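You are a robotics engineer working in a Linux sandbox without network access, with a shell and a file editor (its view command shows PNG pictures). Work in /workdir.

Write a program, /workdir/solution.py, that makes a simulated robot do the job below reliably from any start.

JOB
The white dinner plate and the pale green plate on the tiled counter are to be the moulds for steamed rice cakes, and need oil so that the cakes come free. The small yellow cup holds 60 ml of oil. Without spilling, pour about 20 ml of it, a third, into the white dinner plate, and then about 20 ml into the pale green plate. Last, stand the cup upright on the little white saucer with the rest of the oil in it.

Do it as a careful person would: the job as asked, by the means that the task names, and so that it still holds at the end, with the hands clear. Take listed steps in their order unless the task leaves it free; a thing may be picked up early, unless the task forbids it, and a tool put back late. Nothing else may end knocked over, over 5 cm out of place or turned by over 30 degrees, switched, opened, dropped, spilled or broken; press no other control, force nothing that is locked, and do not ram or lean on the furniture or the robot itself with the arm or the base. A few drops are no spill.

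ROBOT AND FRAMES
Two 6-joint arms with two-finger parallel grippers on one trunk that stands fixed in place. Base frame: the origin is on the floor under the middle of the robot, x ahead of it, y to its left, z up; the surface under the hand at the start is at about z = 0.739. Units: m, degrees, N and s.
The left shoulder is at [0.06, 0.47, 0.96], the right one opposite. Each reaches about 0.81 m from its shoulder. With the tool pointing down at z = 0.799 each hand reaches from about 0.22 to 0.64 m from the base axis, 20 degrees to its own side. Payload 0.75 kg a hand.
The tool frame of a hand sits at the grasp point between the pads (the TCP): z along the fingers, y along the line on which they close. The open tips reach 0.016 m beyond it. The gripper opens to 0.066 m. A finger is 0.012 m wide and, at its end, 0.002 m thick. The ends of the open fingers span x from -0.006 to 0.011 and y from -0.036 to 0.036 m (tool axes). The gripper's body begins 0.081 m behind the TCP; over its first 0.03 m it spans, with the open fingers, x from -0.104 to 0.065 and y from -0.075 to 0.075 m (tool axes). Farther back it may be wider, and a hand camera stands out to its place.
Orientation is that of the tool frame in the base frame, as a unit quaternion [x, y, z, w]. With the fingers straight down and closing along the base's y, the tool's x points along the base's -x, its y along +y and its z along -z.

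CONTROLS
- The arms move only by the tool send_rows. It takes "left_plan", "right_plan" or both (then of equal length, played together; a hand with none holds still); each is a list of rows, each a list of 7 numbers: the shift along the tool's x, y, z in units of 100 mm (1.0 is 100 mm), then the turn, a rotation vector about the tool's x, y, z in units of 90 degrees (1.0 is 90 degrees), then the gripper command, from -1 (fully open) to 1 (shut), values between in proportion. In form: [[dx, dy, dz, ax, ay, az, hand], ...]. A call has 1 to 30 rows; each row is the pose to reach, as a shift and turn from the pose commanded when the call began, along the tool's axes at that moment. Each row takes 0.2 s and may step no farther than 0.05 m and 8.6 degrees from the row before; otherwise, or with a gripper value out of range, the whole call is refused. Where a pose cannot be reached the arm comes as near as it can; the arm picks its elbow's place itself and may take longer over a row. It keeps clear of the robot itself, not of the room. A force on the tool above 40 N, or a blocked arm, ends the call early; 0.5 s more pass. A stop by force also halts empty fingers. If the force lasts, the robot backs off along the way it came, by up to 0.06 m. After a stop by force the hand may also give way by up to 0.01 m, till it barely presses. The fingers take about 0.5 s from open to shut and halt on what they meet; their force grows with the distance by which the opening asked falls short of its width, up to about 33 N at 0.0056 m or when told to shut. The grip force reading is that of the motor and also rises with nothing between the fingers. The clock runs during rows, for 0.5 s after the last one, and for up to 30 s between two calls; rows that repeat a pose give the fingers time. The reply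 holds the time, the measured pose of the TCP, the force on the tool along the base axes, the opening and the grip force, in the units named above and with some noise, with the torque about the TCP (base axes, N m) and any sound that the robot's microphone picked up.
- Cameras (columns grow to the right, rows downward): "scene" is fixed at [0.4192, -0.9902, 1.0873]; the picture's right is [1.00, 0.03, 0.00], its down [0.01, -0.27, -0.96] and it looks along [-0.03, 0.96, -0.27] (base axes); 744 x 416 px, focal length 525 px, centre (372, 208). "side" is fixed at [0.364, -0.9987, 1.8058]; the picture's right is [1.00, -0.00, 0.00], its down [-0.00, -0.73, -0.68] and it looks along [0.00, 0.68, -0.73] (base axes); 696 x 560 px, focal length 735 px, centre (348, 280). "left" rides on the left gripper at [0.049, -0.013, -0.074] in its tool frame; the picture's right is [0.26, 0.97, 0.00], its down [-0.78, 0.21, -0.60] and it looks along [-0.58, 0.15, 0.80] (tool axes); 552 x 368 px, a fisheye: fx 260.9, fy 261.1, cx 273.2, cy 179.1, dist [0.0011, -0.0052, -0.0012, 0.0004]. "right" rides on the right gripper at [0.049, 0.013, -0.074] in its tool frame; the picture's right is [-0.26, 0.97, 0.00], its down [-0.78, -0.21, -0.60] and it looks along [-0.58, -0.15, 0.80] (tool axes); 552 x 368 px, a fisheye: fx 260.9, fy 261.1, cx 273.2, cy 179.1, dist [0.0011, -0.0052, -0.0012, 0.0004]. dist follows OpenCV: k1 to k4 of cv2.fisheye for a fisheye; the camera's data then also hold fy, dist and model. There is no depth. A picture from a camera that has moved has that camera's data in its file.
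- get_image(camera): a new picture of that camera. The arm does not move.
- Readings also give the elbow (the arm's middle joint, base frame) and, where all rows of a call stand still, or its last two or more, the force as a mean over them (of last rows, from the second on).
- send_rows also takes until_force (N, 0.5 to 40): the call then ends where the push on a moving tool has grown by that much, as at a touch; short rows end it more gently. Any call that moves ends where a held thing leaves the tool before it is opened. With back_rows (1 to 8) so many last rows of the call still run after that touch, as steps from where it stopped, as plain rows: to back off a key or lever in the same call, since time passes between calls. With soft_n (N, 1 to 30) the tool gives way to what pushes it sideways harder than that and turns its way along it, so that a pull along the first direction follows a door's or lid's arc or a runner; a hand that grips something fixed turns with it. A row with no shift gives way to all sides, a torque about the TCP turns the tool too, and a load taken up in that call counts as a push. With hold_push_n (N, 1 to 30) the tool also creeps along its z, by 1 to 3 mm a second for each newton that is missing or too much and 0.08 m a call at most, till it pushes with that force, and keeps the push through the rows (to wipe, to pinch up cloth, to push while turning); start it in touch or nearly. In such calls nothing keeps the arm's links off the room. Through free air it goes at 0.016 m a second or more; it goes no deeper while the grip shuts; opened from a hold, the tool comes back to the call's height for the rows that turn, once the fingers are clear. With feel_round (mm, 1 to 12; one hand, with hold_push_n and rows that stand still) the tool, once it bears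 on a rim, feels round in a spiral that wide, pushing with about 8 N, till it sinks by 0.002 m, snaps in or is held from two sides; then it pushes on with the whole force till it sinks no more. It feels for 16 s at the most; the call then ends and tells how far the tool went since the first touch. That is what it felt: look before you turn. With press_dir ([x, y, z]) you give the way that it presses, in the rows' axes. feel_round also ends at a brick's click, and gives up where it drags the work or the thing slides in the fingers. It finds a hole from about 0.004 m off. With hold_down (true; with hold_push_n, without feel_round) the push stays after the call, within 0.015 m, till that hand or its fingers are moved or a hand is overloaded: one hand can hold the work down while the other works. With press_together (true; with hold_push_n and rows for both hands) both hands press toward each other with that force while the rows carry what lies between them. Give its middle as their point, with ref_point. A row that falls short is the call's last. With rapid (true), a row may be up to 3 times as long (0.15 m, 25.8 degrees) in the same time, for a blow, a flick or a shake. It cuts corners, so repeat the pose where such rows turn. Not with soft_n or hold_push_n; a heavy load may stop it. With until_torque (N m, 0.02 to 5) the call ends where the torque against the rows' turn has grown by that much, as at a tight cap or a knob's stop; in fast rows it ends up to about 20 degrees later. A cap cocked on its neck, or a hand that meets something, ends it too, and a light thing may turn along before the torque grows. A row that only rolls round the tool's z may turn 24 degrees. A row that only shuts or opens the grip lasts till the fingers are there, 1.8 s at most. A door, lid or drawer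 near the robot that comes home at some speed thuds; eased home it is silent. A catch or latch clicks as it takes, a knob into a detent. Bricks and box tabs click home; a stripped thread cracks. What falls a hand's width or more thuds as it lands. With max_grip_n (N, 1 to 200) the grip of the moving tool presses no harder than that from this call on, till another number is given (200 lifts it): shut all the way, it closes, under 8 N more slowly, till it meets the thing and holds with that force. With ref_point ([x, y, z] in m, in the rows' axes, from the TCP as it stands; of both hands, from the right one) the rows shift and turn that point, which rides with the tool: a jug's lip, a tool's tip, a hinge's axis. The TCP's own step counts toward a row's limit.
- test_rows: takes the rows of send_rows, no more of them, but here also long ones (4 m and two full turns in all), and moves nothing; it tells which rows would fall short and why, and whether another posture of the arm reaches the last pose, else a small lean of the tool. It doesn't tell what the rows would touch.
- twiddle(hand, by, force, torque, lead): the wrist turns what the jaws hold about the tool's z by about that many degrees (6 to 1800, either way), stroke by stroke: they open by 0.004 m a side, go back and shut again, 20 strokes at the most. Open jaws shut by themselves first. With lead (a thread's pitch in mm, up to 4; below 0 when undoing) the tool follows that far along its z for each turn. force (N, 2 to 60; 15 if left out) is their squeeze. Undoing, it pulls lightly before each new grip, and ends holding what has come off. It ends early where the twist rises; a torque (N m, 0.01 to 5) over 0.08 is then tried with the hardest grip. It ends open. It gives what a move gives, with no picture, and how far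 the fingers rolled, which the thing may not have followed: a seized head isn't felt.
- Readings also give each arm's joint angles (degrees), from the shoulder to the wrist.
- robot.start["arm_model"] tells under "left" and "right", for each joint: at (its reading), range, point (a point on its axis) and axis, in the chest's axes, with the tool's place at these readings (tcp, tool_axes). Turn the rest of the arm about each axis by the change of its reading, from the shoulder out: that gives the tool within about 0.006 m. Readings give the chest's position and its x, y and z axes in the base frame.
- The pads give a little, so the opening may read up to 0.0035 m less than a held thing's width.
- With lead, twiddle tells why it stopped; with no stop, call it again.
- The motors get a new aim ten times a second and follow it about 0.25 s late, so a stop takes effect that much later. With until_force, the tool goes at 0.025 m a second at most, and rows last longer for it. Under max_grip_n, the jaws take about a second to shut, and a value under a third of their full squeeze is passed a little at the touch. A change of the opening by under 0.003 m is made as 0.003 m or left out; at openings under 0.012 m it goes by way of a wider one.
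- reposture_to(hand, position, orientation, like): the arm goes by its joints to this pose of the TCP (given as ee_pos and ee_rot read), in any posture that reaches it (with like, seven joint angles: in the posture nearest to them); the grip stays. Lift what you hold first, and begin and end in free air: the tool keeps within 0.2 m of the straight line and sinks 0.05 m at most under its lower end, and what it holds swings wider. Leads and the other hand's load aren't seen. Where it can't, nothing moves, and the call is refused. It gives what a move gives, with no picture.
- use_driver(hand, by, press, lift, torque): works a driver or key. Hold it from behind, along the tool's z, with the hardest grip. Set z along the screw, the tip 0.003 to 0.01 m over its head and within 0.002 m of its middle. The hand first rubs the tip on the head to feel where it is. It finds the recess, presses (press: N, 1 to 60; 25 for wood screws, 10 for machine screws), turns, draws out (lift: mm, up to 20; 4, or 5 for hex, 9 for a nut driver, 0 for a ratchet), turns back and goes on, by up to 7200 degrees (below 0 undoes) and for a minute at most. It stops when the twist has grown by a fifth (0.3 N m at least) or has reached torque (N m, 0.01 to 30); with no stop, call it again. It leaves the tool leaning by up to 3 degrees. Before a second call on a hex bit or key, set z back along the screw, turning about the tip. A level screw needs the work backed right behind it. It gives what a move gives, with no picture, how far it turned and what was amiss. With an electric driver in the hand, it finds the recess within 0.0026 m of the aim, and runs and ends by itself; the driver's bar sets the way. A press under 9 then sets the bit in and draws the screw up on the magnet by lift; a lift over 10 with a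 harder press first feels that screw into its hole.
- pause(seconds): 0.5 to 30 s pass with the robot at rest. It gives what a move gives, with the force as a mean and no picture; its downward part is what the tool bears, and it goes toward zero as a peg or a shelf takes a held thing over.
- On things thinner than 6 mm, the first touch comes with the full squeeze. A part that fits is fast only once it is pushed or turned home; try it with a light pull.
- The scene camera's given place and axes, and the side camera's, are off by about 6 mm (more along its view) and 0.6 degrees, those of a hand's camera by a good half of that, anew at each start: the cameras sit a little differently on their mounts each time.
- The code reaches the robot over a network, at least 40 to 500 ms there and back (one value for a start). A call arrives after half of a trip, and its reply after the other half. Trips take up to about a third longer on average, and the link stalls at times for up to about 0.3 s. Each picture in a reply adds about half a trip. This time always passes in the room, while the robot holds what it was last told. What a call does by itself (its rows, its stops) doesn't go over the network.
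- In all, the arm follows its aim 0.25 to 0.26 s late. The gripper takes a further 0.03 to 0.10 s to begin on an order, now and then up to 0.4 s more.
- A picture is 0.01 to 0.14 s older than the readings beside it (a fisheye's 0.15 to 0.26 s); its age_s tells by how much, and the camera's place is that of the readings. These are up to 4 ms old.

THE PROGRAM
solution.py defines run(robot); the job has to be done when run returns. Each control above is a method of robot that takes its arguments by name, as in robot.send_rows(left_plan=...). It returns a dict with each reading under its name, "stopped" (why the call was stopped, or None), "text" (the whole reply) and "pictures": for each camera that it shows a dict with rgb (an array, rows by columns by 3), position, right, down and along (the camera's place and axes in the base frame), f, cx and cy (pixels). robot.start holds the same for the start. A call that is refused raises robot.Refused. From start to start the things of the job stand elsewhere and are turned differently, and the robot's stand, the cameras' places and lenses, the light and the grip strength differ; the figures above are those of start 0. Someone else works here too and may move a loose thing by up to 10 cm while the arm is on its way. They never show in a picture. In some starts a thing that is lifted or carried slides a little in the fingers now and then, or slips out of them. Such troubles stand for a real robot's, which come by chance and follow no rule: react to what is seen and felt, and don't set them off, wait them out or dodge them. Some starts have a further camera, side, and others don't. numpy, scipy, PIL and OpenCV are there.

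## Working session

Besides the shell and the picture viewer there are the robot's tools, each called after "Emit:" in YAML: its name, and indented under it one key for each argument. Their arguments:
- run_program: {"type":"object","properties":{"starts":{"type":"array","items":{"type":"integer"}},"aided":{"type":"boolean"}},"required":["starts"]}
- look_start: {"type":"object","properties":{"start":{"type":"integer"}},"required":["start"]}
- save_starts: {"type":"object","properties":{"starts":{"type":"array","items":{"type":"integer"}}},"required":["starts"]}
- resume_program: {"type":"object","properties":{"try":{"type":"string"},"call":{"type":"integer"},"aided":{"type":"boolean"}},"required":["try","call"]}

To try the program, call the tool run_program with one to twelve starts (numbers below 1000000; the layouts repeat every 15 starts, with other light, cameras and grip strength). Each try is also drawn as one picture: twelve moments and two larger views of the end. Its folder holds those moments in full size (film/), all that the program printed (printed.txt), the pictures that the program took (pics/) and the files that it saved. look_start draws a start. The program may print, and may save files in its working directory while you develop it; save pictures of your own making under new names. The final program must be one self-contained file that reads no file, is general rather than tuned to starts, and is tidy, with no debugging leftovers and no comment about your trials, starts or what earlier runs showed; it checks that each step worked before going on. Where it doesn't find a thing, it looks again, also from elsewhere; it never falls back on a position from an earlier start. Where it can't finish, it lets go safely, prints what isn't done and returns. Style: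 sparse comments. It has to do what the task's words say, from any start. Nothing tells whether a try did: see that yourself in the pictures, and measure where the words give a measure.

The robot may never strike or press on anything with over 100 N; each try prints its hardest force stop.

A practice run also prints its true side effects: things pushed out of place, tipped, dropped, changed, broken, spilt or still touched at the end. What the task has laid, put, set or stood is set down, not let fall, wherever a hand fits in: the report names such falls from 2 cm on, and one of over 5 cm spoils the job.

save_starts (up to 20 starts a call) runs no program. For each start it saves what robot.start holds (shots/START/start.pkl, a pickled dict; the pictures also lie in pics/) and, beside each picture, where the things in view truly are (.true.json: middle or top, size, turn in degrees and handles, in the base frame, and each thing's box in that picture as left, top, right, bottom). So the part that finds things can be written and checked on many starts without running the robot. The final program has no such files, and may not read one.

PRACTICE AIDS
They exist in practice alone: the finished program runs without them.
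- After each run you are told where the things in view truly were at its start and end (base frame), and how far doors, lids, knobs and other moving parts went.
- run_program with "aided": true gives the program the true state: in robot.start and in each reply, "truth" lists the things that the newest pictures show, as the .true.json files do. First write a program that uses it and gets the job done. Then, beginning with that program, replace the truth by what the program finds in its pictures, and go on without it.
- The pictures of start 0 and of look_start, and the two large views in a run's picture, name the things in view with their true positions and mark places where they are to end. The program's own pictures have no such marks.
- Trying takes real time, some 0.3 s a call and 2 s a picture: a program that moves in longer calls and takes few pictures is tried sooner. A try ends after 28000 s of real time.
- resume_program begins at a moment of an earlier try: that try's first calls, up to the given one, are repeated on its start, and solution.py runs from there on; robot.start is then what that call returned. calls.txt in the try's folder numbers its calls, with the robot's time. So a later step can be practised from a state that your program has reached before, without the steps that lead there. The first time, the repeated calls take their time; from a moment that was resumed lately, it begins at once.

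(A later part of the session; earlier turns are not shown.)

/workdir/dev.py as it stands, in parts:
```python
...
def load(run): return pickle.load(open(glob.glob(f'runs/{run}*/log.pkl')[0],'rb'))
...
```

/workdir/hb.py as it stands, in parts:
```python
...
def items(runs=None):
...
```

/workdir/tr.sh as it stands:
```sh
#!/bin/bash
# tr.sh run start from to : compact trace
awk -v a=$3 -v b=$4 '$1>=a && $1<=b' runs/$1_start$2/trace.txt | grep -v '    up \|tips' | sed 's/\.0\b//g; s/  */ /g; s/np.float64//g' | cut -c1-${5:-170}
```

```bash
cd /workdir && ./tr.sh 022 61 0 50 190 | tail -62
```

```text
 19 33 move right n=2 to [404 -85 804] err [1 0.5 3.6] [0.1 -0.3 -0] q [48 37 63 3 64 5] lead [-0.2 1.5 -0.2 0.3 -0.1 -0.3] w 0.0502
 20 33 pic 9 right watch ([0.384, -0.077, 0.771], 168, 6)
 20 33 in hand ('[5.5 0.4 6.8]', '[5.8 -1.4]') guess [4.8 0.3 -24.5] [0.3 -0.5]
 21 33 pic 10 left overview ([0.384, -0.077, 0.771], 168, 6)
 21 33 dinner plate seen [440 -210 765] [440 -211 765] raw err [-2 8 5] err [-2 7 5] map [1 -3] sd 24 dq [0.6 0.5 -0.4 -0.3 1.9 -1.8]
 21 33 green plate seen [419 248 762] [419 248 762] raw err [-4 3 0] err [-4 3 0] map [-4 3] sd 4.3 dq [0.5 0.5 -0.3 -0.3 1.9 -1.8]
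 21 33 saucer seen [508 -3 756] [508 -3 756] raw err [1 -5 -5] err [1 -5 -4] map [-1 -1] sd 14.3 dq [0.6 0.5 -0.4 -0.3 1.9 -1.8]
 21 33 PLAN spot dinner plate [375 -60 794] -140 front 296
 22 36.5 move right n=5 to [405 -85 835] err [0.2 -1 -2] [0.1 0.2 -0.1] q [48 39 61 3 67 4] lead [-0 2.1 -0.5 0.1 0.2 -0.1] w 0.0502
 23 39.1 !! send_rows {'stopped': 'stopped in row 6 (right hand): the held thing left the tool; the commanded pose is now the measured one', 'stopped in row 6 (right hand)': 'the held thing 
 23 39.1 EXC follow Upset('the cup slipped out of the fingers')
 23 39.1 put cup [379 -55 836]
 25 43.2 move right n=7 to [384 -49 920] err [0.9 -0.7 -1.7] [-0.3 -0.2 0] q [52 35 38 4 92 9] lead [0 -0.1 -0.4 0.3 0.2 0.1] w 0.0661
 25 43.2 PLAN grasp dinner plate right lean 0 facing -125 handle False
 26 45.1 move right n=5 to [373 -64 872] err [-2.2 -0.2 -3.8] [-0.2 0.3 0] q [52 43 61 4 72 -6] lead [0 1.4 0.3 0.3 -0.2 -0.2] w 0.0661
 27 45.1 pic 11 right pick_up ([0.363, 0.002, 0.757], 175, 88)
 27 45.1 cup False handle False
 27 45.1 put cup [375 0 794]
 27 45.1 PLAN grasp dinner plate right lean 0 facing 125 handle False
 28 50 move right n=17 to [368 9 872] err [0.3 -0 3.4] [-0 -0.6 0.3] q [57 29 34 3 84 109] lead [0 -0.7 -0.5 0.3 0.2 0.4] w 0.0661
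 29 50 pic 12 right pick_up ([0.363, 0.002, 0.757], 175, 88)
 29 50 cup False handle False
 29 50 SEARCH ['cup']
 30 55.8 move right n=21 to [381 -364 1018] err [-0.7 -0.1 -1.4] [0.4 0.5 0] q [22 80 88 -4 87 -60] lead [0.1 0.9 0.3 -0.8 0.2 0.2] w 0.0661
 31 55.8 pic 13 right overview ([0.363, 0.002, 0.757], 175, 88)
 31 55.8 cup seen [381 -3 790] [381 -3 791] raw err [-1 -4 6] err [-1 -3 6] map [-1 -7] sd 19.3 dq [0.6 -0.9 -0.5 -3.7 0.2 3.4]
 31 55.8 cup True handle -159
 31 55.8 PLAN grasp dinner plate right lean 0 facing 146 handle -159
 32 60.8 move right n=18 to [372 -1 872] err [3.2 -1.3 2.3] [0.1 -0.6 0.1] q [56 31 38 3 82 87] lead [0.3 -0.8 -0.7 -0 0.5 0.6] w 0.0661
 33 60.8 pic 14 right pick_up ([0.363, 0.002, 0.757], 175, 88)
 33 60.8 cup False handle -159
 33 60.8 SEARCH ['cup']
 34 65.9 move right n=18 to [381 -364 1018] err [-0.3 -0.9 -1.2] [0.3 0.3 -0.1] q [22 80 88 -4 87 -60] lead [0.3 0.8 0.2 -0.6 0.4 0.3] w 0.0661
 35 65.9 pic 15 right overview ([0.363, 0.002, 0.757], 175, 88)
 35 65.9 cup seen [381 1 789] [381 1 789] raw err [-1 1 4] err [-1 1 5] map [-1 -5] sd 19.2 dq [0.6 -0.9 -0.6 -3.7 0.2 3.4]
 35 65.9 cup True handle -159
 35 65.9 PLAN grasp dinner plate right lean 0 facing 146 handle -159
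 36 70.9 move right n=18 to [372 1 872] err [-0.4 -1.6 0.4] [-0.1 -0.3 0.2] q [56 31 38 3 82 87] lead [0.2 -1.3 -1.6 -0.1 0.9 0.6] w 0.0661
 37 70.9 pic 16 right pick_up ([0.363, 0.002, 0.757], 175, 88)
 37 70.9 cup False handle -159
 37 70.9 SEARCH ['cup']
 38 76 move right n=18 to [381 -364 1018] err [-1.1 0.1 -0.5] [0.2 0.4 -0.2] q [22 80 88 -4 87 -59] lead [0.3 0.8 0.2 -0.7 0.4 0.1] w 0.0661
 39 76 pic 17 right overview ([0.363, 0.002, 0.757], 175, 88)
 39 76 cup False handle -159
 39 76 PLAN grasp dinner plate right lean 0 facing 146 handle -159
 40 81 move right n=18 to [372 1 872] err [0.9 -0.3 -0.8] [-0.6 -0.3 -0.2] q [56 30 36 3 83 87] lead [0.1 -0.5 -0.2 0.1 0 0.1] w 0.0661
 41 81 pic 18 right pick_up ([0.363, 0.002, 0.757], 175, 88)
 41 81 cup False handle -159
 41 81 SEARCH ['cup']
 42 86.1 move right n=18 to [381 -364 1018] err [1 0.4 0.3] [0.7 0.1 0.1] q [22 80 88 -4 87 -60] lead [0.6 0.9 0.4 -0.8 0.4 0.7] w 0.0661
 43 86.1 pic 19 right overview ([0.363, 0.002, 0.757], 175, 88)
 43 86.1 cup False handle -159
 43 86.1 PLAN grasp dinner plate right lean 0 facing 146 handle -159
 44 91.2 move right n=18 to [372 1 872] err [1.3 -2.6 1.3] [-0.2 -0.3 0.2] q [56 30 37 3 83 87] lead [0.3 -1.2 -1.2 -0.1 0.5 0.6] w 0.0661
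 45 91.2 pic 20 right pick_up ([0.363, 0.002, 0.757], 175, 88)
 45 91.2 cup False handle -159
 45 91.2 SEARCH ['cup']
 46 96.3 move right n=18 to [381 -364 1018] err [-1.6 1.2 -0.5] [0.3 0.2 0.2] q [23 80 88 -4 87 -60] lead [0.3 0.7 0.1 -0.6 0.5 0.6] w 0.0661
 47 96.3 pic 21 right overview ([0.363, 0.002, 0.757], 175, 88)
 47 96.3 cup False handle -159
 47 96.3 EXC take Unfinished('the cup is not to be seen standing upright')
 47 96.3 END real 509
```

View /workdir/runs/022_start61/film.png

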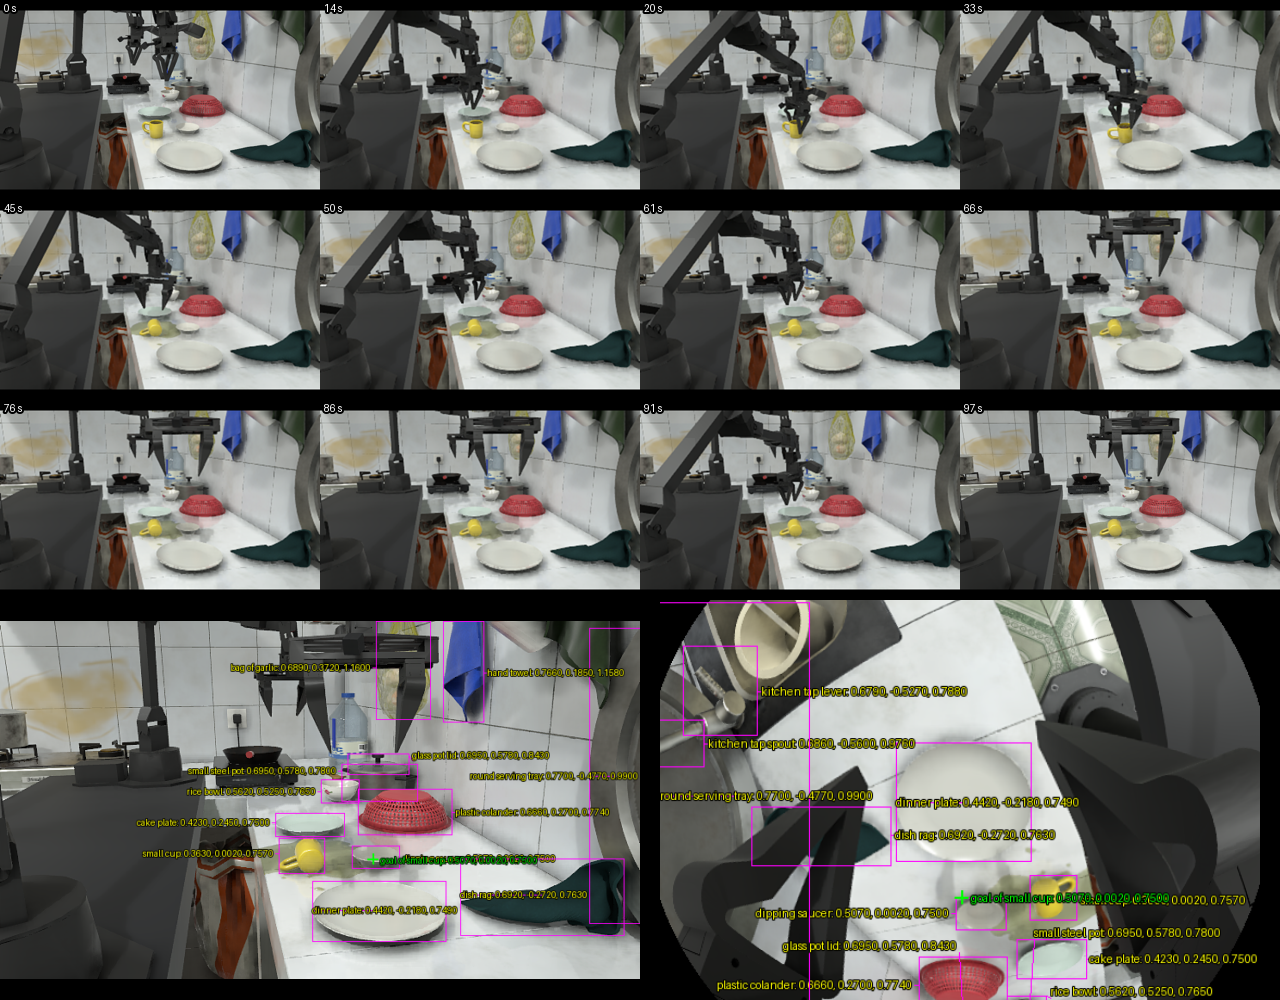

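```bash
cd /workdir && ./tr.sh 022 61 8 20 190; echo; ./tr.sh 022 12 8 30 190 | grep -v 'seen'
```

```text
 8 16.3 pic 4 right pick_up ([0.367, -0.011, 0.767], 139, 0)
 8 16.3 cup seen [382 -27 796] [382 -27 795] raw err [1 -4 2] err [1 -3 1] map [0 -2] sd 1.6 dq [0.6 -0.8 -0.5 -3.7 0.1 3.4]
 8 16.3 cup True handle 138
 8 16.3 CLOSE ON [382 -27 795]
 9 19 move right n=7 to [386 -26 773] err [0.9 2.4 1.5] [0.3 -0.1 0.1] q [53 26 49 4 67 37] lead [-0.2 -0.2 1.1 0.3 -0.8 -0.1] w 0.0661
 10 20.2 move right n=2 to [386 -26 773] err [0.9 1.2 0.7] [0.2 0.1 0.2] q [53 26 49 4 66 37] lead [-0.1 -0 1.1 0 -0.9 0.3] w 0.0661
 11 20.2 pic 5 right close_on ([0.367, -0.011, 0.767], 139, 0)
 11 20.2 in hand ('[5.7 -1.2 -21.3]', '[0 -0.6]') guess [5.2 -0.8 -21.3] [0 0.2]
 14 26.9 move right n=7 to [386 -26 804] err [-0.5 -2.5 -0.6] [-0.4 0.1 -0.2] q [53 30 50 4 70 38] lead [-0 2.1 -0.6 0.4 0.1 -0.3] w 0.0481
 15 26.9 pic 6 right watch ([0.366, -0.013, 0.8], 139, 0)
 15 26.9 in hand ('[4.8 0.3 -24.6]', '[0.3 -0.5]') guess [4.8 -0 -24.6] [-0.1 0.1]
 16 26.9 pic 7 right watch ([0.366, -0.013, 0.8], 139, 0)
 16 26.9 in hand ('[4.8 0.3 -24.6]', '[0.4 -0.6]') guess [4.8 0.3 -24.6] [0.3 -0.5]
 16 26.9 level 58.8
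 17 26.9 pic 8 right watch ([0.366, -0.012, 0.801], 139, 0)
 17 26.9 in hand ('[4.8 0.3 -24.5]', '[0.3 -0.5]') guess [4.8 0.3 -24.6] [0.4 -0.6]
 17 26.9 level 58.8
 17 26.9 STOCK oil 58.8 {'dinner plate': 0, 'green plate': 0}
 18 31.8 move right n=8 to [404 -85 804] err [0 -0.5 -0.2] [-0 -0.4 0.2] q [48 37 63 3 63 5] lead [-0.2 1.8 0.4 0.1 -0.2 -0.2] w 0.0502
 18 31.8 EXC come_over Upset('the cup slid in the fingers')
 19 33 move right n=2 to [404 -85 804] err [1 0.5 3.6] [0.1 -0.3 -0] q [48 37 63 3 64 5] lead [-0.2 1.5 -0.2 0.3 -0.1 -0.3] w 0.0502
 20 33 pic 9 right watch ([0.384, -0.077, 0.771], 168, 6)
 20 33 in hand ('[5.5 0.4 6.8]', '[5.8 -1.4]') guess [4.8 0.3 -24.5] [0.3 -0.5]

 8 16.3 pic 4 right pick_up ([0.4, 0.028, 0.767], -143, 0)
 8 16.3 cup True handle -144
 8 16.3 CLOSE ON [425 35 795]
 9 19 move right n=7 to [425 37 775] err [0.1 0.4 0.2] [-0.1 0.1 0] q [52 15 28 8 69 -32] lead [0.2 -0 0.5 0.3 -0.7 0.2] w 0.066
 10 19 pic 5 right close_on ([0.4, 0.028, 0.767], -143, 0)
 10 19 in hand ('[-0.1 -0.5 -19.7]', '[-11.9 0.9]') guess [-1.9 0.1 -19.8] [-11.8 0.1]
 13 26.5 move right n=7 to [426 39 808] err [-1.4 0.5 -0.9] [-0.2 0.3 0] q [52 16 25 8 74 -31] lead [-0 3 0.7 0.1 -0.4 0.1] w 0.0502
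 14 26.5 pic 6 right watch ([0.398, 0.032, 0.77], -151, 16)
 14 26.5 in hand ('[13 0.3 3.4]', '[3.7 2.2]') guess [1.6 -0 -21] [-11.9 0.2]
 15 30.1 !! send_rows {'stopped': 'stopped in row 6 (right hand): the held thing left the tool; the commanded pose is now the measured one', 'stopped in row 6 (right hand)': 'the held thing 
 15 30.1 EXC follow Upset('the cup slipped out of the fingers')
 15 30.1 put cup [403 7 808]
 17 34.9 move right n=7 to [394 -4 897] err [0.1 0.8 0.9] [0.2 -0.1 0] q [54 20 14 2 102 -28] lead [-0 1.9 0.7 -0 -0.2 0.1] w 0.066
 17 34.9 PLAN grasp dinner plate right lean 8 facing -130 handle False
 18 37.2 move right n=7 to [386 -14 873] err [0.7 -0.9 2.3] [-0 -0.4 0.1] q [54 38 53 1 69 3] lead [0.2 1.4 0.3 -0.1 -0.4 0.2] w 0.066
 19 37.2 pic 7 right pick_up ([0.364, 0.015, 0.767], -156, 0)
 19 37.2 cup True handle -159
 19 37.2 PLAN grasp dinner plate right lean 8 facing -109 handle -159
 20 39.8 move right n=6 to [382 -6 873] err [-3.2 -1.5 3.2] [0.5 -0.1 -0] q [54 38 52 5 70 -19] lead [-0.2 -1.4 -1.2 0.1 0.7 -0.3] w 0.066
 21 39.8 pic 8 right pick_up ([0.364, 0.015, 0.767], -156, 0)
 21 39.8 cup True handle -159
 22 42 move right n=4 to [389 15 824] err [-2.2 -1.7 2.1] [-0.1 0 -0] q [55 29 46 4 68 -18] lead [0.1 -1.2 -0.9 -0.2 -0.2 0] w 0.066
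 23 42 pic 9 right pick_up ([0.364, 0.015, 0.767], -156, 0)
 23 42 cup True handle -159
 23 42 CLOSE ON [390 19 794]
 24 44.9 move right n=7 to [391 21 774] err [-0.7 -2.8 -0.1] [-0.1 0 -0.1] q [55 23 44 4 63 -18] lead [0.2 -1.3 -1.3 -0.2 0.1 0.1] w 0.066
 25 46.2 move right n=2 to [391 21 774] err [-0.9 -0.9 -1.3] [-0.1 -0.1 0.2] q [55 22 43 4 64 -18] lead [0.1 -1.2 -1 -0 0.5 0.1] w 0.066
 26 46.2 pic 10 right close_on ([0.364, 0.015, 0.767], -156, 0)
 26 46.2 in hand ('[-0 -1.7 -22]', '[-8.1 0.5]') guess [-1.6 -0.6 -21.9] [-7.9 -0.2]
 29 53 move right n=7 to [392 21 806] err [-0.3 2.3 8.5] [0.7 -0.4 0.2] q [55 26 42 4 68 -18] lead [-0.2 1.7 -0.8 -0.2 0.3 0.2] w 0.049
 30 54.6 move right n=4 to [392 21 806] err [0.7 -0.7 -0.9] [-0.2 -0.1 -0.2] q [55 25 42 4 68 -18] lead [-0.2 -1.1 -0.8 0.1 0.3 -0] w 0.049
```

```bash
cd /workdir && ./tr.sh 022 6 0 90 170 | grep -v 'level\|in hand\|saucer seen\|green plate seen\|cup seen' | cut -c1-140 | tail -95
```

```text
 9 17.9 move left n=4 to [544 103 826] err [-0.2 1.2 -0.2] [0.3 0.1 0.1] q [-36 28 44 -6 59 32] lead [-0.1 -0.2 0.2 0.1 -0.8 -0] w 0.066
 10 17.9 pic 5 left pick_up ([0.534, 0.099, 0.767], 161, 0)
 10 17.9 cup True handle 162
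 10 17.9 CLOSE ON [549 92 795]
 11 20.5 move left n=7 to [549 91 775] err [-0.6 -0.1 -0.4] [-0.1 0.2 0.3] q [-36 21 40 -7 55 31] lead [-0.1 -0.3 -0 -0.1 -0.5 0.3] w 0.066
 12 20.5 pic 6 left close_on ([0.534, 0.099, 0.767], 161, 0)
 15 27 move left n=7 to [550 89 809] err [-1.2 1.5 -4.7] [0.5 0.3 -0.4] q [-36 23 39 -6 59 31] lead [-0.1 2.9 -0.1 0.2 -0.2 -0] w 0.0491
 16 27 pic 7 left watch ([0.533, 0.1, 0.796], 161, 0)
 17 27 pic 8 right overview ([0.533, 0.1, 0.796], 161, 0)
 17 27 dinner plate seen [486 -207 757] [486 -207 758] raw err [-2 -4 -2] err [-2 -4 -2] map [-3 -4] sd 4.9 dq [0.1 0.4 -0.1 -0.1 1.7 -0.3]
 17 27 PLAN spot dinner plate [420 -30 794] 120 front 340
 18 32 move left n=13 to [422 -33 809] err [2 0.8 -3.2] [0.7 -0.2 -0.4] q [-54 24 41 -0 57 8] lead [-0.2 0.5 1 -0.2 -0.8 -0.4] w 0.0491
 19 32 pic 9 left watch ([0.408, -0.021, 0.796], 164, 1)
 19 32 SET DOWN [420 -30 794]
 20 35 move left n=6 to [422 -33 789] err [0 -1 2.1] [0.2 0 0.2] q [-54 23 42 -1 55 8] lead [-0.1 0.1 1.1 -0.5 -1.3 0.2] w 0.0491
 21 36.9 move left n=6 to [422 -33 785] err [0.8 -1.8 0.3] [-0.2 -0.2 -0.3] q [-54 23 42 -1 54 8] lead [-0 0.3 0.9 -0.2 -0.6 0.1] w 0.0491
 22 38.8 move left n=6 to [422 -33 781] err [0.8 -2.1 3.3] [-0.3 -0.2 0.1] q [-54 23 42 -1 53 8] lead [0.1 0.2 0.8 -0.3 -0.7 -0] w 0.0491
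 23 40.9 move left n=7 to [422 -33 777] err [1.4 -2 2.7] [-0.4 -0.3 0.2] q [-54 22 42 -1 53 8] lead [0.1 -0 0.7 -0.4 -0.5 0.7] w 0.0491
 24 43 move left n=7 to [422 -33 773] err [1.8 -2 3.5] [-0.4 -0.3 0.2] q [-54 22 42 -1 52 8] lead [0.1 -0 0.8 -0.6 -0.6 0.6] w 0.0491
 25 45.1 move left n=7 to [422 -33 769] err [2.2 -2.7 6.9] [-0.7 -0.4 0.2] q [-54 22 42 -1 52 8] lead [0.1 -0.4 0.8 -0.5 -0.6 0.6] w 0.0491
 26 47.5 move left n=8 to [422 -33 765] err [3.1 -4 10.9] [-1.1 -0.7 0.3] q [-54 22 42 -1 51 8] lead [0.1 -0.8 0.6 -0.5 -0.3 0.6] w 0.0491
 27 48.6 put cup [423 -34 795]
 30 53.6 move left n=7 to [413 -13 861] err [0.1 -1.3 -4.6] [-0.1 -0.2 -0] q [-54 35 51 -1 55 8] lead [0.2 2.2 0.2 -0.2 0.3 0.4] w 0.0658
 30 53.6 PLAN grasp dinner plate right lean 0 facing 110 handle 165
 31 57 move left n=13 to [381 364 1018] err [0.5 -2.6 1.8] [-0.8 -0.5 -0.2] q [-24 80 88 10 85 56] lead [0.1 1 0.4 0.6 0.3 0.1] w 0.0658
 32 62.5 move right n=23 to [419 -23 872] err [0.5 -0.2 1.4] [-0.3 -0.2 0.1] q [51 26 30 -1 84 122] lead [0.1 -0.3 0.2 -0.1 -0.4 0.2] w 0.06
 33 62.5 pic 10 right pick_up ([0.41, -0.026, 0.767], 164, 0)
 33 62.5 cup True handle 165
 34 64.5 move right n=4 to [426 -34 824] err [-0 1 2.7] [0.1 -0.1 0.1] q [50 25 38 -0 76 121] lead [-0.2 -0.5 0.7 0.3 -0.5 -0.3] w 0.066
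 35 64.5 pic 11 right pick_up ([0.41, -0.026, 0.767], 164, 0)
 35 64.5 cup True handle 165
 35 64.5 CLOSE ON [424 -30 795]
 36 67.1 move right n=7 to [426 -34 773] err [1.4 0.3 0.9] [0.2 -0.1 0.1] q [50 21 40 -0 70 120] lead [-0.1 -0.5 0.7 0.2 -0.3 -0] w 0.066
 37 67.1 pic 12 right close_on ([0.41, -0.026, 0.767], 164, 0)
 40 74 move right n=7 to [427 -35 804] err [0.8 0.6 -0.4] [-0.1 -0.1 -0.2] q [50 24 39 0 74 120] lead [0 2.8 0.4 0 -0.3 -0] w 0.0478
 41 74 pic 13 right watch ([0.411, -0.025, 0.8], 163, 0)
 42 74 pic 14 right watch ([0.411, -0.025, 0.8], 163, 0)
 43 74 pic 15 right watch ([0.411, -0.025, 0.801], 163, 0)
 43 74 STOCK oil 59.5 {'dinner plate': 0, 'green plate': 0}
 44 78.9 move right n=12 to [450 -74 803] err [0.2 1.4 1.1] [0.1 -0 -0] q [46 27 46 0 71 60] lead [-0.3 2.7 1.1 -0.1 -0.6 -0.3] w 0.0478
 45 85 move right n=27 to [493 -207 803] err [-2 4.4 1.1] [0.8 0.3 0] q [32 38 67 0 59 -128] lead [-0.4 2.3 0.9 -0.7 -0.5 0] w 0.0499
 46 85 pic 16 right watch ([0.519, -0.198, 0.776], 30, 4)
 47 85 pic 17 left overview ([0.519, -0.198, 0.776], 30, 4)
 47 85 PLAN spot dinner plate [420 -45 794] -20 front 344
 48 88.5 move right n=5 to [491 -203 827] err [1.1 -2.7 -0.2] [-0.1 -0.1 0] q [32 40 66 0 62 -128] lead [-0.2 2.3 -0 -0.5 -0.1 0.2] w 0.0499
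 49 91.8 move right n=13 to [412 -42 828] err [-0.5 -0.8 -2.9] [-0.1 0.2 -0.2] q [49 30 47 4 71 -111] lead [0.1 -0.3 -0.2 0.3 0.1 0] w 0.049
 50 91.8 pic 18 right watch ([0.437, -0.037, 0.796], 29, 1)
 50 91.8 SET DOWN [420 -45 794]
 51 94.7 move right n=6 to [412 -42 808] err [-1.5 0.1 -1.8] [-0.2 0.4 -0] q [49 29 48 4 69 -111] lead [0.1 -0.1 1.1 0.1 -0.8 -0.1] w 0.0499
 52 96.3 move right n=4 to [412 -42 804] err [-2.3 -0.5 -0.4] [-0.3 0.6 0] q [49 29 49 4 69 -111] lead [0 -0 0.9 -0.2 -1 -0.1] w 0.0499
 53 98 move right n=5 to [412 -42 800] err [-1.5 -1 -1.9] [-0.3 0.2 0.1] q [49 28 49 4 68 -112] lead [-0 -0.3 0.7 -0.2 -0.6 -0.1] w 0.0499
 54 99.5 move right n=4 to [412 -42 796] err [-1.7 -1.4 -0.5] [-0.5 0.2 0] q [49 28 49 4 67 -111] lead [-0.1 -0.4 0.5 -0 -0.8 -0.3] w 0.0499
 55 101.2 move right n=5 to [412 -42 792] err [-0.7 -0.5 3.4] [-0.1 0.1 -0] q [49 28 49 4 67 -111] lead [-0.1 -0.8 0.4 0 -0.9 -0.2] w 0.0499
 56 103.3 move right n=7 to [412 -42 788] err [0.5 0.7 7.6] [0 -0.3 -0] q [49 28 49 4 67 -111] lead [-0.2 -1.1 0.6 0.3 -1.1 -0.5] w 0.0499
 57 104.5 put cup [420 -45 796]
 60 109.5 move right n=7 to [415 -45 883] err [1.3 -1.4 -4.4] [-0.3 0.3 -0.1] q [49 34 43 3 78 -111] lead [-0.1 2.3 0.1 -0.3 -0.1 0.3] w 0.0
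 60 109.5 PLAN grasp dinner plate right lean 0 facing -20 handle 35
 61 111 move right n=3 to [431 -48 872] err [0.9 -1.3 1] [0 -0.2 -0.3] q [49 31 39 -0 80 -110] lead [-0 -0.7 -0.4 -0.1 0.2 -0.1] w 0.066
 62 111 pic 19 right pick_up ([0.438, -0.035, 0.767], 30, 0)
 62 111 cup True handle 33
 63 113 move right n=4 to [416 -44 822] err [0.8 -2.2 -0.6] [-0.2 -0.2 0.1] q [50 29 46 -0 72 -107] lead [0.3 -0.7 0.3 0.1 -0.2 0.2] w 0.066
 64 113 pic 20 right pick_up ([0.438, -0.035, 0.767], 30, 0)
 64 113 cup True handle 30
 64 113 CLOSE ON [419 -46 794]
 65 115.7 move right n=7 to [415 -44 772] err [-1.8 0.5 -1.4] [-0.2 0.1 0.1] q [51 25 48 -0 66 -104] lead [-0 -0.5 0.6 0.3 -0.4 -0] w 0.066
 66 115.7 pic 21 right close_on ([0.438, -0.035, 0.767], 30, 0)
 69 122.2 move right n=7 to [413 -42 801] err [1.1 0.3 3] [0.3 -0.3 -0.1] q [51 28 46 -0 70 -104] lead [0.1 2.5 -0.3 0.1 0.2 -0] w 0.0478
 70 122.2 pic 22 right watch ([0.44, -0.035, 0.804], 28, 2)
 71 124.5 move right n=5 to [428 -72 804] err [1.3 0.3 1.4] [-0.1 -0.2 0.2] q [47 31 52 -1 67 -106] lead [-0.2 2.7 1 0 -0.7 0] w 0.0478
 72 127.4 move right n=11 to [491 -208 801] err [-1.1 0.3 -0] [0.5 0.3 0.2] q [32 38 68 -2 59 -117] lead [-0.1 2.3 0.6 -0.8 -0.4 0.6] w 0.04
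 73 127.4 pic 23 right watch ([0.516, -0.203, 0.8], 24, 0)
 73 127.4 SEARCH ['dinner plate']
 74 131.7 move right n=14 to [403 -395 807] err [-1.4 2.1 0.1] [0.5 0.1 0.1] q [13 62 110 -2 39 -135] lead [-0.2 1.4 0.5 -1.3 -0.3 0.8] w 0.
 75 131.7 pic 24 left overview ([0.427, -0.389, 0.806], 23, 0)
 76 134.4 move left n=7 to [343 215 978] err [-1.8 2.1 2.8] [0 -0 0.1] q [-44 68 80 4 86 12] lead [-0.2 -0.6 -0 -0.2 -0.2 -0.1] w 0.0658
 77 134.4 pic 25 left overview ([0.427, -0.389, 0.806], 23, 1)
 77 134.4 put dinner plate [521 -328 758]
 77 134.4 dinner plate seen [521 -328 758] [521 -328 759] raw err [-1 -6 -1] err [-1 -6 -1] map [-2 -5] sd 23.2 dq [1.1 -0.4 -0.5 -2.2 1.4 -
 78 137.1 move left n=7 to [381 364 1018] err [1.4 0.3 -0.1] [-0.3 -0.4 -0.1] q [-24 79 88 10 85 56] lead [-0.1 1.1 0.2 0.4 -0 -0] w 0.0658
 79 140.1 move right n=11 to [525 -330 801] err [-3.1 1.1 -2.3] [-0.1 0.3 0.6] q [18 42 75 -2 55 -131] lead [-0 -0.6 -0.8 -0.8 0.3 0.5] w 0.
 80 140.1 pic 26 right watch ([0.548, -0.324, 0.798], 24, 0)
 80 140.1 dinner plate seen [518 -322 756] [519 -322 757] raw err [-4 0 -3] err [-3 -0 -2] map [-3 -0] sd 4.4 dq [-0.3 -0.2 -0.4 0.3 1.5 -0.
 80 140.1 TIP right facing -30 tilt 44.7 oil 59.5 err 1.5
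 81 141.9 move right n=2 to [524 -325 801] err [-0.7 -0.2 -1.2] [0 0.1 0.2] q [18 41 74 -2 55 -130] lead [0.1 -0.5 -0.7 -0.9 0.5 0.5] w 0.04
 82 147.1 move right n=22 to [536 -332 799] err [-0.7 1.5 -1.3] [0.3 0.3 0.2] q [31 44 95 -76 39 -56] lead [0 -0.5 0.5 -1 0.6 0.5] w 0.0476
 84 153.7 move right n=11 to [524 -325 801] err [-0.7 2.8 -0] [0.8 0.4 -0.8] q [18 41 74 -1 55 -130] lead [-0.2 -0.4 -0.3 -0.7 0.1 0.3] w 0.
 86 162.5 pic 27 right watch ([0.55, -0.318, 0.798], 22, 1)
 87 162.5 pic 28 right watch ([0.55, -0.318, 0.798], 22, 1)
 87 162.5 STOCK oil 39.3 {'dinner plate': 20.2, 'green plate': 0}
 87 162.5 POURED {'dinner plate': (20.220147498908418), 'green plate': 0} 39.26596189810883
 88 162.5 pic 29 left overview ([0.55, -0.318, 0.798], 22, 1)
 88 162.5 PLAN spot green plate [420 -15 794] 10 front 344
 89 169.7 move right n=19 to [412 -16 800] err [2.5 -1.4 -0.4] [-0.3 -0.5 -0.6] q [53 23 39 -3 72 -135] lead [0.1 -0.4 -0.3 -0.2 0.3 -0.2] w
 90 169.7 pic 30 right watch ([0.432, 0, 0.797], 62, 3)
 90 169.7 SET DOWN [420 -15 794]
```

```bash
cd /workdir && cat > t60.py <<'E'
import pickle,sys,numpy as np
run,a,b=sys.argv[1],int(sys.argv[2]),int(sys.argv[3])
L=pickle.load(open(f'runs/{run}/log.pkl','rb'))
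np.set_printoptions(precision=3,suppress=True,linewidth=170)
for x in L:
    if x['kind']=='call' and a<=x['call']<=b:
        r=x['reply']; kw=x['kw']
        side='right' if 'right_plan' in kw else 'left' if 'left_plan' in kw else None
        print(x['call'],x['name'],r.get('t'),r.get('stopped'))
        if side:
            P=np.array(kw[side+'_plan']); print('  rows',len(P),'last',P[-1],{k:v for k,v in kw.items() if 'plan' not in k})
            print('  ',r[side+'_ee_pos'],r[side+'_ft_force'],r[side+'_grip_width'],r[side+'_grasp_force'])
        t=[t for t in r.get('truth',[]) if t['name']=='small cup']
        if t: print('  cup',t[0]['centre'],t[0]['yaw'],t[0].get('tilt'))
E
python3 t60.py 022_start12 12 17; echo; python3 t60.py 022_start61 17 24; cat t50.py | head -40
```

```text
12 send_rows 23.7 None
  rows 3 last [0. 0. 0. 0. 0. 0. 1.] {'max_grip_n': 30}
   [0.4186, 0.0336, 0.7722] [15.5, 19.5, 6.9] 0.0492 20.6
  cup [0.399, 0.028, 0.767] -143.0 0
13 send_rows 26.5 None
  rows 7 last [-0.187 -0.008 -0.611  0.011 -0.022 -0.006  1.   ] {}
   [0.4179, 0.0342, 0.8053] [4.0, 5.7, -9.3] 0.0502 22.5
  cup [0.398, 0.032, 0.77] -151.0 16
14 get_image None None
  cup [0.398, 0.032, 0.77] -151.0 16
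15 send_rows 30.1 stopped in row 6 (right hand): the held thing left the tool; the commanded pose is now the measured one
  rows 6 last [ 0.491  0.233  0.248 -0.035  0.206  0.004  1.   ] {}
   [0.3957, 0.0015, 0.8067] [17.1, 22.7, 4.2] 0.0 17.4
  cup [0.363, 0.016, 0.768] -155.0 4
16 send_rows 32.7 None
  rows 3 last [ 0.  0.  0.  0.  0.  0. -1.] {}
   [0.396, 0.002, 0.8104] [-0.7, -0.3, 1.0] 0.066 0.0
  cup [0.364, 0.015, 0.767] -156.0 0
17 send_rows 34.9 None
  rows 7 last [ 0.19   0.139 -1.033  0.01  -0.018 -0.004 -1.   ] {}
   [0.3877, -0.0081, 0.8962] [7.7, 10.6, -4.3] 0.066 0.0
  cup [0.364, 0.015, 0.767] -156.0 0

17 get_image None None
  cup [0.366, -0.012, 0.801] 139.0 0
18 send_rows 31.8 None
  rows 8 last [-0.012 -0.656  0.043  0.014  0.    -0.303  1.   ] {}
   [0.3996, -0.0812, 0.8092] [12.6, 15.7, -5.6] 0.0502 32.8
  cup [0.382, -0.078, 0.767] 168.0 6
19 send_rows 33.0 None
  rows 2 last [-0.035  0.007 -0.039 -0.002 -0.001 -0.001  1.   ] {}
   [0.4004, -0.0808, 0.8128] [-5.0, -6.5, -7.7] 0.0502 33.0
  cup [0.383, -0.077, 0.771] 168.0 6
20 get_image None None
  cup [0.384, -0.077, 0.771] 168.0 6
21 get_image None None
  cup [0.384, -0.077, 0.771] 168.0 6
22 send_rows 36.5 None
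  rows 5 last [-0.008  0.021 -0.316 -0.002 -0.004 -0.003  1.   ] {}
   [0.4002, -0.0817, 0.8383] [-2.8, -1.3, -9.5] 0.0502 33.0
  cup [0.383, -0.078, 0.796] 168.0 6
23 send_rows 39.1 stopped in row 6 (right hand): the held thing left the tool; the commanded pose is now the measured one
  rows 6 last [0.053 0.41  0.224 0.004 0.092 0.007 1.   ] {}
   [0.3736, -0.0502, 0.8423] [0.2, 0.5, 0.8] 0.0 24.5
  cup [0.363, 0.002, 0.757] 175.0 88
24 send_rows 40.9 None
  rows 3 last [ 0.  0.  0.  0.  0.  0. -1.] {}
   [0.3735, -0.0503, 0.8407] [-3.8, -4.0, -1.2] 0.0661 0.0
  cup [0.363, 0.002, 0.757] 175.0 88
import sys,re,glob,ast
import numpy as np
lifts=carries=0
for d in sorted(x for g in sys.argv[1:] for x in glob.glob(f'runs/{g}_*')):
    try: L=open(d+'/trace.txt').read().split('\n')
    except: continue
    phase=None; ev=[]; n=0; oil=None
    for l in L:
        if 'CLOSE ON' in l: phase='pre'; n+=1
        if ' pic ' in l: mode=l.split()[5]
        if 'TIP' in l: phase='tip'
        if 'slipped' in l and 'EXC' in l: ev.append(f'OUT@{n}:{"lift" if phase=="pre" else phase}')
        if 'in hand' in l and mode=='watch' and 'None' not in l:
            a=[np.array(x.split(),float) for x in re.findall(r'\[([^\]]*)\]',l)]
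            sl=(a[0]-a[2]); 
            if np.linalg.norm(sl)>6: ev.append(f'slide@{n}:{"lift" if phase=="pre" else phase} {np.linalg.norm(sl):.0f}mm(x{sl[0]:.0f} y{sl[1]:.0f}) {a[1][0]-a[3][0]:.0f}deg')
            phase='carry'
    lifts+=n
    if ev: print(d[5:],n,ev)
print('lifts',lifts)
```

```bash
cd /workdir && python3 t50.py 01 012 013 014 015 016 017 018 019 020 021 022 2>&1 | cut -c1-260; ls runs | cut -d_ -f1 | uniq -c | tr '\n' ' '
```

```text
013_start15 4 ['slide@1:lift 25mm(x6 y-0) 12deg']
013_start18 4 ['slide@2:lift 26mm(x7 y0) 10deg']
013_start20 5 ['slide@3:carry 6mm(x6 y0) 11deg']
013_start23 2 ['OUT@2:lift']
014_start15 10 ['slide@6:lift 34mm(x1 y-0) 14deg', 'slide@8:lift 24mm(x7 y-0) 13deg', 'OUT@9:carry']
014_start18 10 ['slide@9:lift 17mm(x-8 y0) 1deg']
014_start19 10 ['OUT@3:lift', 'OUT@8:lift']
015_start15 1 ['slide@1:carry 7mm(x-0 y0) 1deg']
015_start18 1 ['OUT@1:carry', 'slide@1:carry 28mm(x2 y-1) 13deg', 'OUT@1:carry', 'slide@1:carry 29mm(x5 y-1) 6deg', 'slide@1:carry 34mm(x10 y0) 21deg']
015_start19 1 ['OUT@1:carry', 'slide@1:carry 23mm(x0 y-0) 9deg']
015_start23 1 ['slide@1:carry 38mm(x17 y1) 16deg', 'slide@1:carry 35mm(x21 y-1) 28deg']
015_start25 2 ['OUT@1:lift', 'slide@2:carry 23mm(x-6 y-0) 0deg', 'slide@2:carry 24mm(x-3 y0) 0deg']
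015_start26 1 ['slide@1:carry 32mm(x10 y0) 15deg', 'slide@1:carry 33mm(x12 y-0) 11deg', 'OUT@1:carry']
015_start6 2 ['OUT@1:lift', 'slide@2:carry 9mm(x8 y-0) 16deg']
017_start31 5 ['slide@2:lift 22mm(x6 y0) 6deg', 'OUT@3:lift']
017_start44 6 ['slide@1:lift 31mm(x1 y0) 11deg', 'OUT@3:lift']
018_start36 6 ['slide@2:lift 30mm(x6 y0) 12deg', 'OUT@5:carry']
020_start61 4 ['slide@2:lift 23mm(x7 y0) 12deg']
021_start15 0 ['slide@0:None 22mm(x0 y0) 1deg', 'slide@0:carry 29mm(x6 y-0) 9deg', 'slide@0:carry 22mm(x5 y-0) 10deg', 'OUT@0:carry', 'slide@0:carry 18mm(x3 y0) 0deg', 'slide@0:carry 22mm(x1 y0) 0deg', 'slide@0:carry 24mm(x2 y0) 11deg']
021_start18 0 ['slide@0:None 30mm(x5 y0) 6deg', 'slide@0:carry 8mm(x7 y1) 6deg']
021_start19 0 ['slide@0:None 30mm(x-3 y-0) 1deg']
021_start23 0 ['slide@0:None 21mm(x-0 y1) 4deg', 'slide@0:carry 30mm(x14 y-1) 26deg']
021_start25 0 ['slide@0:None 24mm(x3 y1) 11deg', 'OUT@0:carry']
021_start26 0 ['OUT@0:None', 'slide@0:None 25mm(x-6 y1) 5deg']
021_start31 0 ['slide@0:None 24mm(x6 y0) 8deg', 'slide@0:carry 27mm(x7 y0) 8deg']
021_start44 0 ['slide@0:None 15mm(x-5 y1) 2deg']
021_start61 0 ['slide@0:None 30mm(x-3 y0) 5deg', 'slide@0:carry 28mm(x-3 y1) 1deg']
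021_start62 0 ['slide@0:None 22mm(x2 y-0) 9deg', 'slide@0:carry 17mm(x-5 y-0) 0deg', 'slide@0:carry 32mm(x2 y0) 2deg', 'OUT@0:carry']
021_start63 0 ['slide@0:None 8mm(x4 y1) 6deg', 'slide@0:carry 29mm(x11 y1) 25deg']
021_start67 0 ['slide@0:None 26mm(x5 y-0) 8deg']
022_start12 4 ['slide@1:lift 27mm(x11 y0) 16deg', 'OUT@1:carry']
022_start5 6 ['slide@2:lift 25mm(x8 y1) 11deg', 'slide@3:lift 28mm(x3 y0) 8deg', 'slide@5:lift 21mm(x3 y0) -7deg']
022_start6 5 ['slide@2:carry 25mm(x2 y0) -4deg']
022_start61 1 ['slide@1:carry 31mm(x1 y0) 6deg', 'OUT@1:carry']
022_start67 4 ['slide@1:carry 31mm(x19 y-0) 29deg']
022_start9 3 ['slide@2:carry 6mm(x6 y-0) 3deg']
lifts 229
      1 002       1 003       1 004       3 005       1 006       1 007       4 008       1 009       1 010       1 011       1 012       8 013       6 014       9 015       2 016      10 017       8 018      12 019       4 020      12 021      12 022 
```

```bash
cd /workdir && cat src/c_dish.py; for s in 5 6 9 10; do grep -B4 -A1 SEARCH runs/022_start$s/trace.txt | grep -v move | cut -c1-130; echo; done; cat mm.py
```

```text
def clear_of_hand(view):
    """Where neither a dark hand nor the cup is in the way."""
    if not hasattr(view, "clear"):
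        dark = cv2.morphologyEx(np.uint8(view.grey < 0.3 * view.white), cv2.MORPH_OPEN, np.ones((7, 7)))
        blocked = np.float32(dark | (view.yellow > 0.3))
        if view.held is not None:
            blocked = np.maximum(blocked, cup_mask(view, view.held))
        view.clear = 1 - cv2.dilate(blocked, np.ones((7, 7)))
    return view.clear


def dish_layers(view, name):
    """The dish's tint and the brightness; at its rim one of them falls, also where a shadow lies."""
    tint = (-0.5, 0.9, -0.4) if name == "green plate" else (0.6, 0.4, -1.0)
    return view.logs @ np.float32([tint, (0.04, 0.04, 0.04)]).T


def dish_colour(view, name):
    """Which pixels have the colour of this dish."""
    red, green, blue = np.moveaxis(cv2.GaussianBlur(view.logs, (0, 0), 1.5), -1, 0)
    low, high = (0.025, 0.11) if name == "green plate" else (-0.055, 0.015)
    return np.float32((low < green - red) & (green - red < high) & (np.abs(green - blue - 0.05) < 0.042))


def dish_candidates(view, name, centre, half, count):
    """Places that have the dish's colour and an edge round them at its radius."""
    radius, height = DISHES[name]
    step = 0.002 if radius < 0.06 else 0.003
    points, uv = view.plan(centre, np.asarray(half) + 1.15 * radius, step, COUNTER + height)
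    plan = cv2.GaussianBlur(view.sample(cv2.GaussianBlur(dish_layers(view, name), (0, 0), 0.9), uv), (0, 0), 0.8)
    seen = cv2.erode(np.float32(view.shows(uv, clear_of_hand(view))), np.ones((3, 3)))
    fall = -(cv2.Sobel(plan, -1, 0, 1) + 1j * cv2.Sobel(plan, -1, 1, 0)) / 8
    power = np.abs(fall) / (np.abs(fall) + 0.004) * seen[..., None] * (1, 0.6)
    turns = [np.sum(power * np.exp(1j * n * np.angle(fall)), -1) for n in (1, 2, 3)]
    span = np.arange(-int(1.2 * radius / step), int(1.2 * radius / step) + 1) * step
    offset = -(span[:, None] + 1j * span[None, :])

    def mean(image, mask, least=0.25):
        return fftconvolve(image, mask / np.abs(mask).sum(), "same").real / np.maximum(
            fftconvolve(seen, np.abs(mask) / np.abs(mask).sum(), "same"), least)

    match = mean(view.sample(dish_colour(view, name), uv) * seen, np.abs(np.abs(offset) / radius - 0.75) < 0.12, 0.1)
    factors = np.arange(0.88, 1.13, step / radius)
    bands = [np.exp(-0.5 * ((np.abs(offset) - factor * radius) / (0.7 * step)) ** 2) for factor in factors]
    scores = np.array([sum(share * mean(turns[n], band * np.exp(-1j * (n + 1) * np.angle(offset)), 0.5)
                           for n, share in enumerate((1, 2, 1))) for band in bands])
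    near = np.all(np.abs(points[..., :2] - centre[:2]) <= half, -1) & (match > 0.4)
    return [view.rescaled(points[i, j], factors[k])
            for k, i, j in peaks(scores * match * near, count, int(0.3 * radius / step) | 1)]


def fit_dish(view, name, middle):
    """Fit a dish's outline; gives the middle of its rim and how well its outline and colour match."""
    radius, height = DISHES[name]
    layers, clear = dish_layers(view, name), clear_of_hand(view)
    profile = np.array([[radius, 0], [0.99 * radius, -0.002], [0.55 * radius, -height]])

    def edge_strength(uv, along):
        across = sum(view.sample(layers, uv + along[:, None] * s) for s in (-3, -1.5, 0, 1.5, 3)) / 5
        tint, light = (-4 * ndimage.gaussian_filter1d(across[..., n], blur, 1, order=1, mode="nearest")
                       for n, blur in enumerate((4, 2.5)))
        return np.maximum(tint, 0) + np.maximum(light, -0.2 * light), np.mean(view.shows(uv, clear), 1) > 0.8

    wide = np.clip(0.005 * view.focal[0] / np.linalg.norm(middle - view.position), 3, 8)
    spread = np.array([0.01, 0.01, 0.01, 1.0 * DEG, 1.0 * DEG])
    change, cover, seen, error, _ = fit_outline(view, (middle, UP), lambda pose: silhouette(view, pose, profile, 120),
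                                                edge_strength, (wide, wide, 0.6 * wide, 2.5, 2.5), spread, 0.004)
    pose = posed((middle, UP), change)
    uv = view.project(np.concatenate([pose[0] + share * radius * ring(pose, 60) for share in (0.7, 0.8, 0.9)]))
    shown = view.shows(uv, clear)
    return {"middle": pose[0], "cover": cover, "seen": seen.mean(),
            "fits": np.sum(seen & (error < 1.2)) / max(seen.sum(), 1),
            "colour": view.sample(dish_colour(view, name), uv) @ shown / max(shown.sum(), 10),
            "slant": angle_between(view.position - pose[0], UP)}


def is_dish(dish, expected):
    """Whether a fit is a dish; less of it need be seen where one is expected."""
    least_seen, least_fits = (0.22, 0.72) if expected else (0.55, 0.85)
    return dish["seen"] > least_seen and dish["fits"] > least_fits and dish["colour"] > 0.6 and dish["slant"] < 64 * DEG
 19   30.1 pic 9 right watch ([0.388, -0.182, 0.8], 152.0, 1)
 19   30.1     in hand ('[0.8 0.7 -19.2]', '[-12.0 1.3]') guess [0.8 0.6 -19.4] [-11.9 1.2]
 19   30.1 SEARCH ['dinner plate']

 73  127.4 pic 23 right watch ([0.516, -0.203, 0.8], 24.0, 0)
 73  127.4     in hand ('[9.1 0.2 -27.3]', '[1.9 0.3]') guess [9.0 0.2 -27.3] [1.9 0.5]
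 73  127.4 SEARCH ['dinner plate']
--
115  213.1 pic 37 left watch ([0.424, 0.312, 0.805], 42.0, 0)
115  213.1     in hand ('[1.7 -0.2 -21.2]', '[-7.6 -0.1]') guess [1.7 -0.0 -21.2] [-7.4 0.2]
115  213.1 SEARCH ['green plate']

 67  135.0 pic 23 left watch ([0.397, 0.357, 0.802], -22.0, 5)
 67  135.0     in hand ('[8.4 -0.3 -26.1]', '[4.2 -0.3]') guess [5.3 -0.6 -24.5] [-0.2 -0.2]
 67  135.0 SEARCH ['green plate']

 87  167.0 pic 29 left watch ([0.595, 0.072, 0.798], -82.0, 1)
 87  167.0     in hand ('[-9.7 0.4 -17.5]', '[-27.0 -0.1]') guess [-9.1 -0.1 -18.3] [-27.3 -0.2]
 87  167.0 SEARCH ['saucer']

import sys, glob, os
from PIL import Image, ImageDraw
# mm.py cols scale RUN:n,n,n RUN:n,n
cols, sc = int(sys.argv[1]), float(sys.argv[2]); ims = []
for a in sys.argv[3:]:
    r, ns = a.split(':')
    for n in ns.split(','):
        f = [x for x in sorted(glob.glob(f'/workdir/runs/{r}/pics/*.png')) if '/000_' not in x][int(n):][:1]
        if not f: continue
        im = Image.open(f[0]).convert('RGB').resize((int(552 * sc), int(368 * sc)), Image.LANCZOS)
        ImageDraw.Draw(im).text((3, 3), f'{r[4:]} {os.path.basename(f[0])[:-4]}', fill=(255, 0, 255)); ims.append(im)
w, h = ims[0].size; M = Image.new('RGB', (w * cols, h * -(-len(ims) // cols)))
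for i, im in enumerate(ims): M.paste(im, (i % cols * w, i // cols * h))
M.save('/workdir/v/m.png')
```

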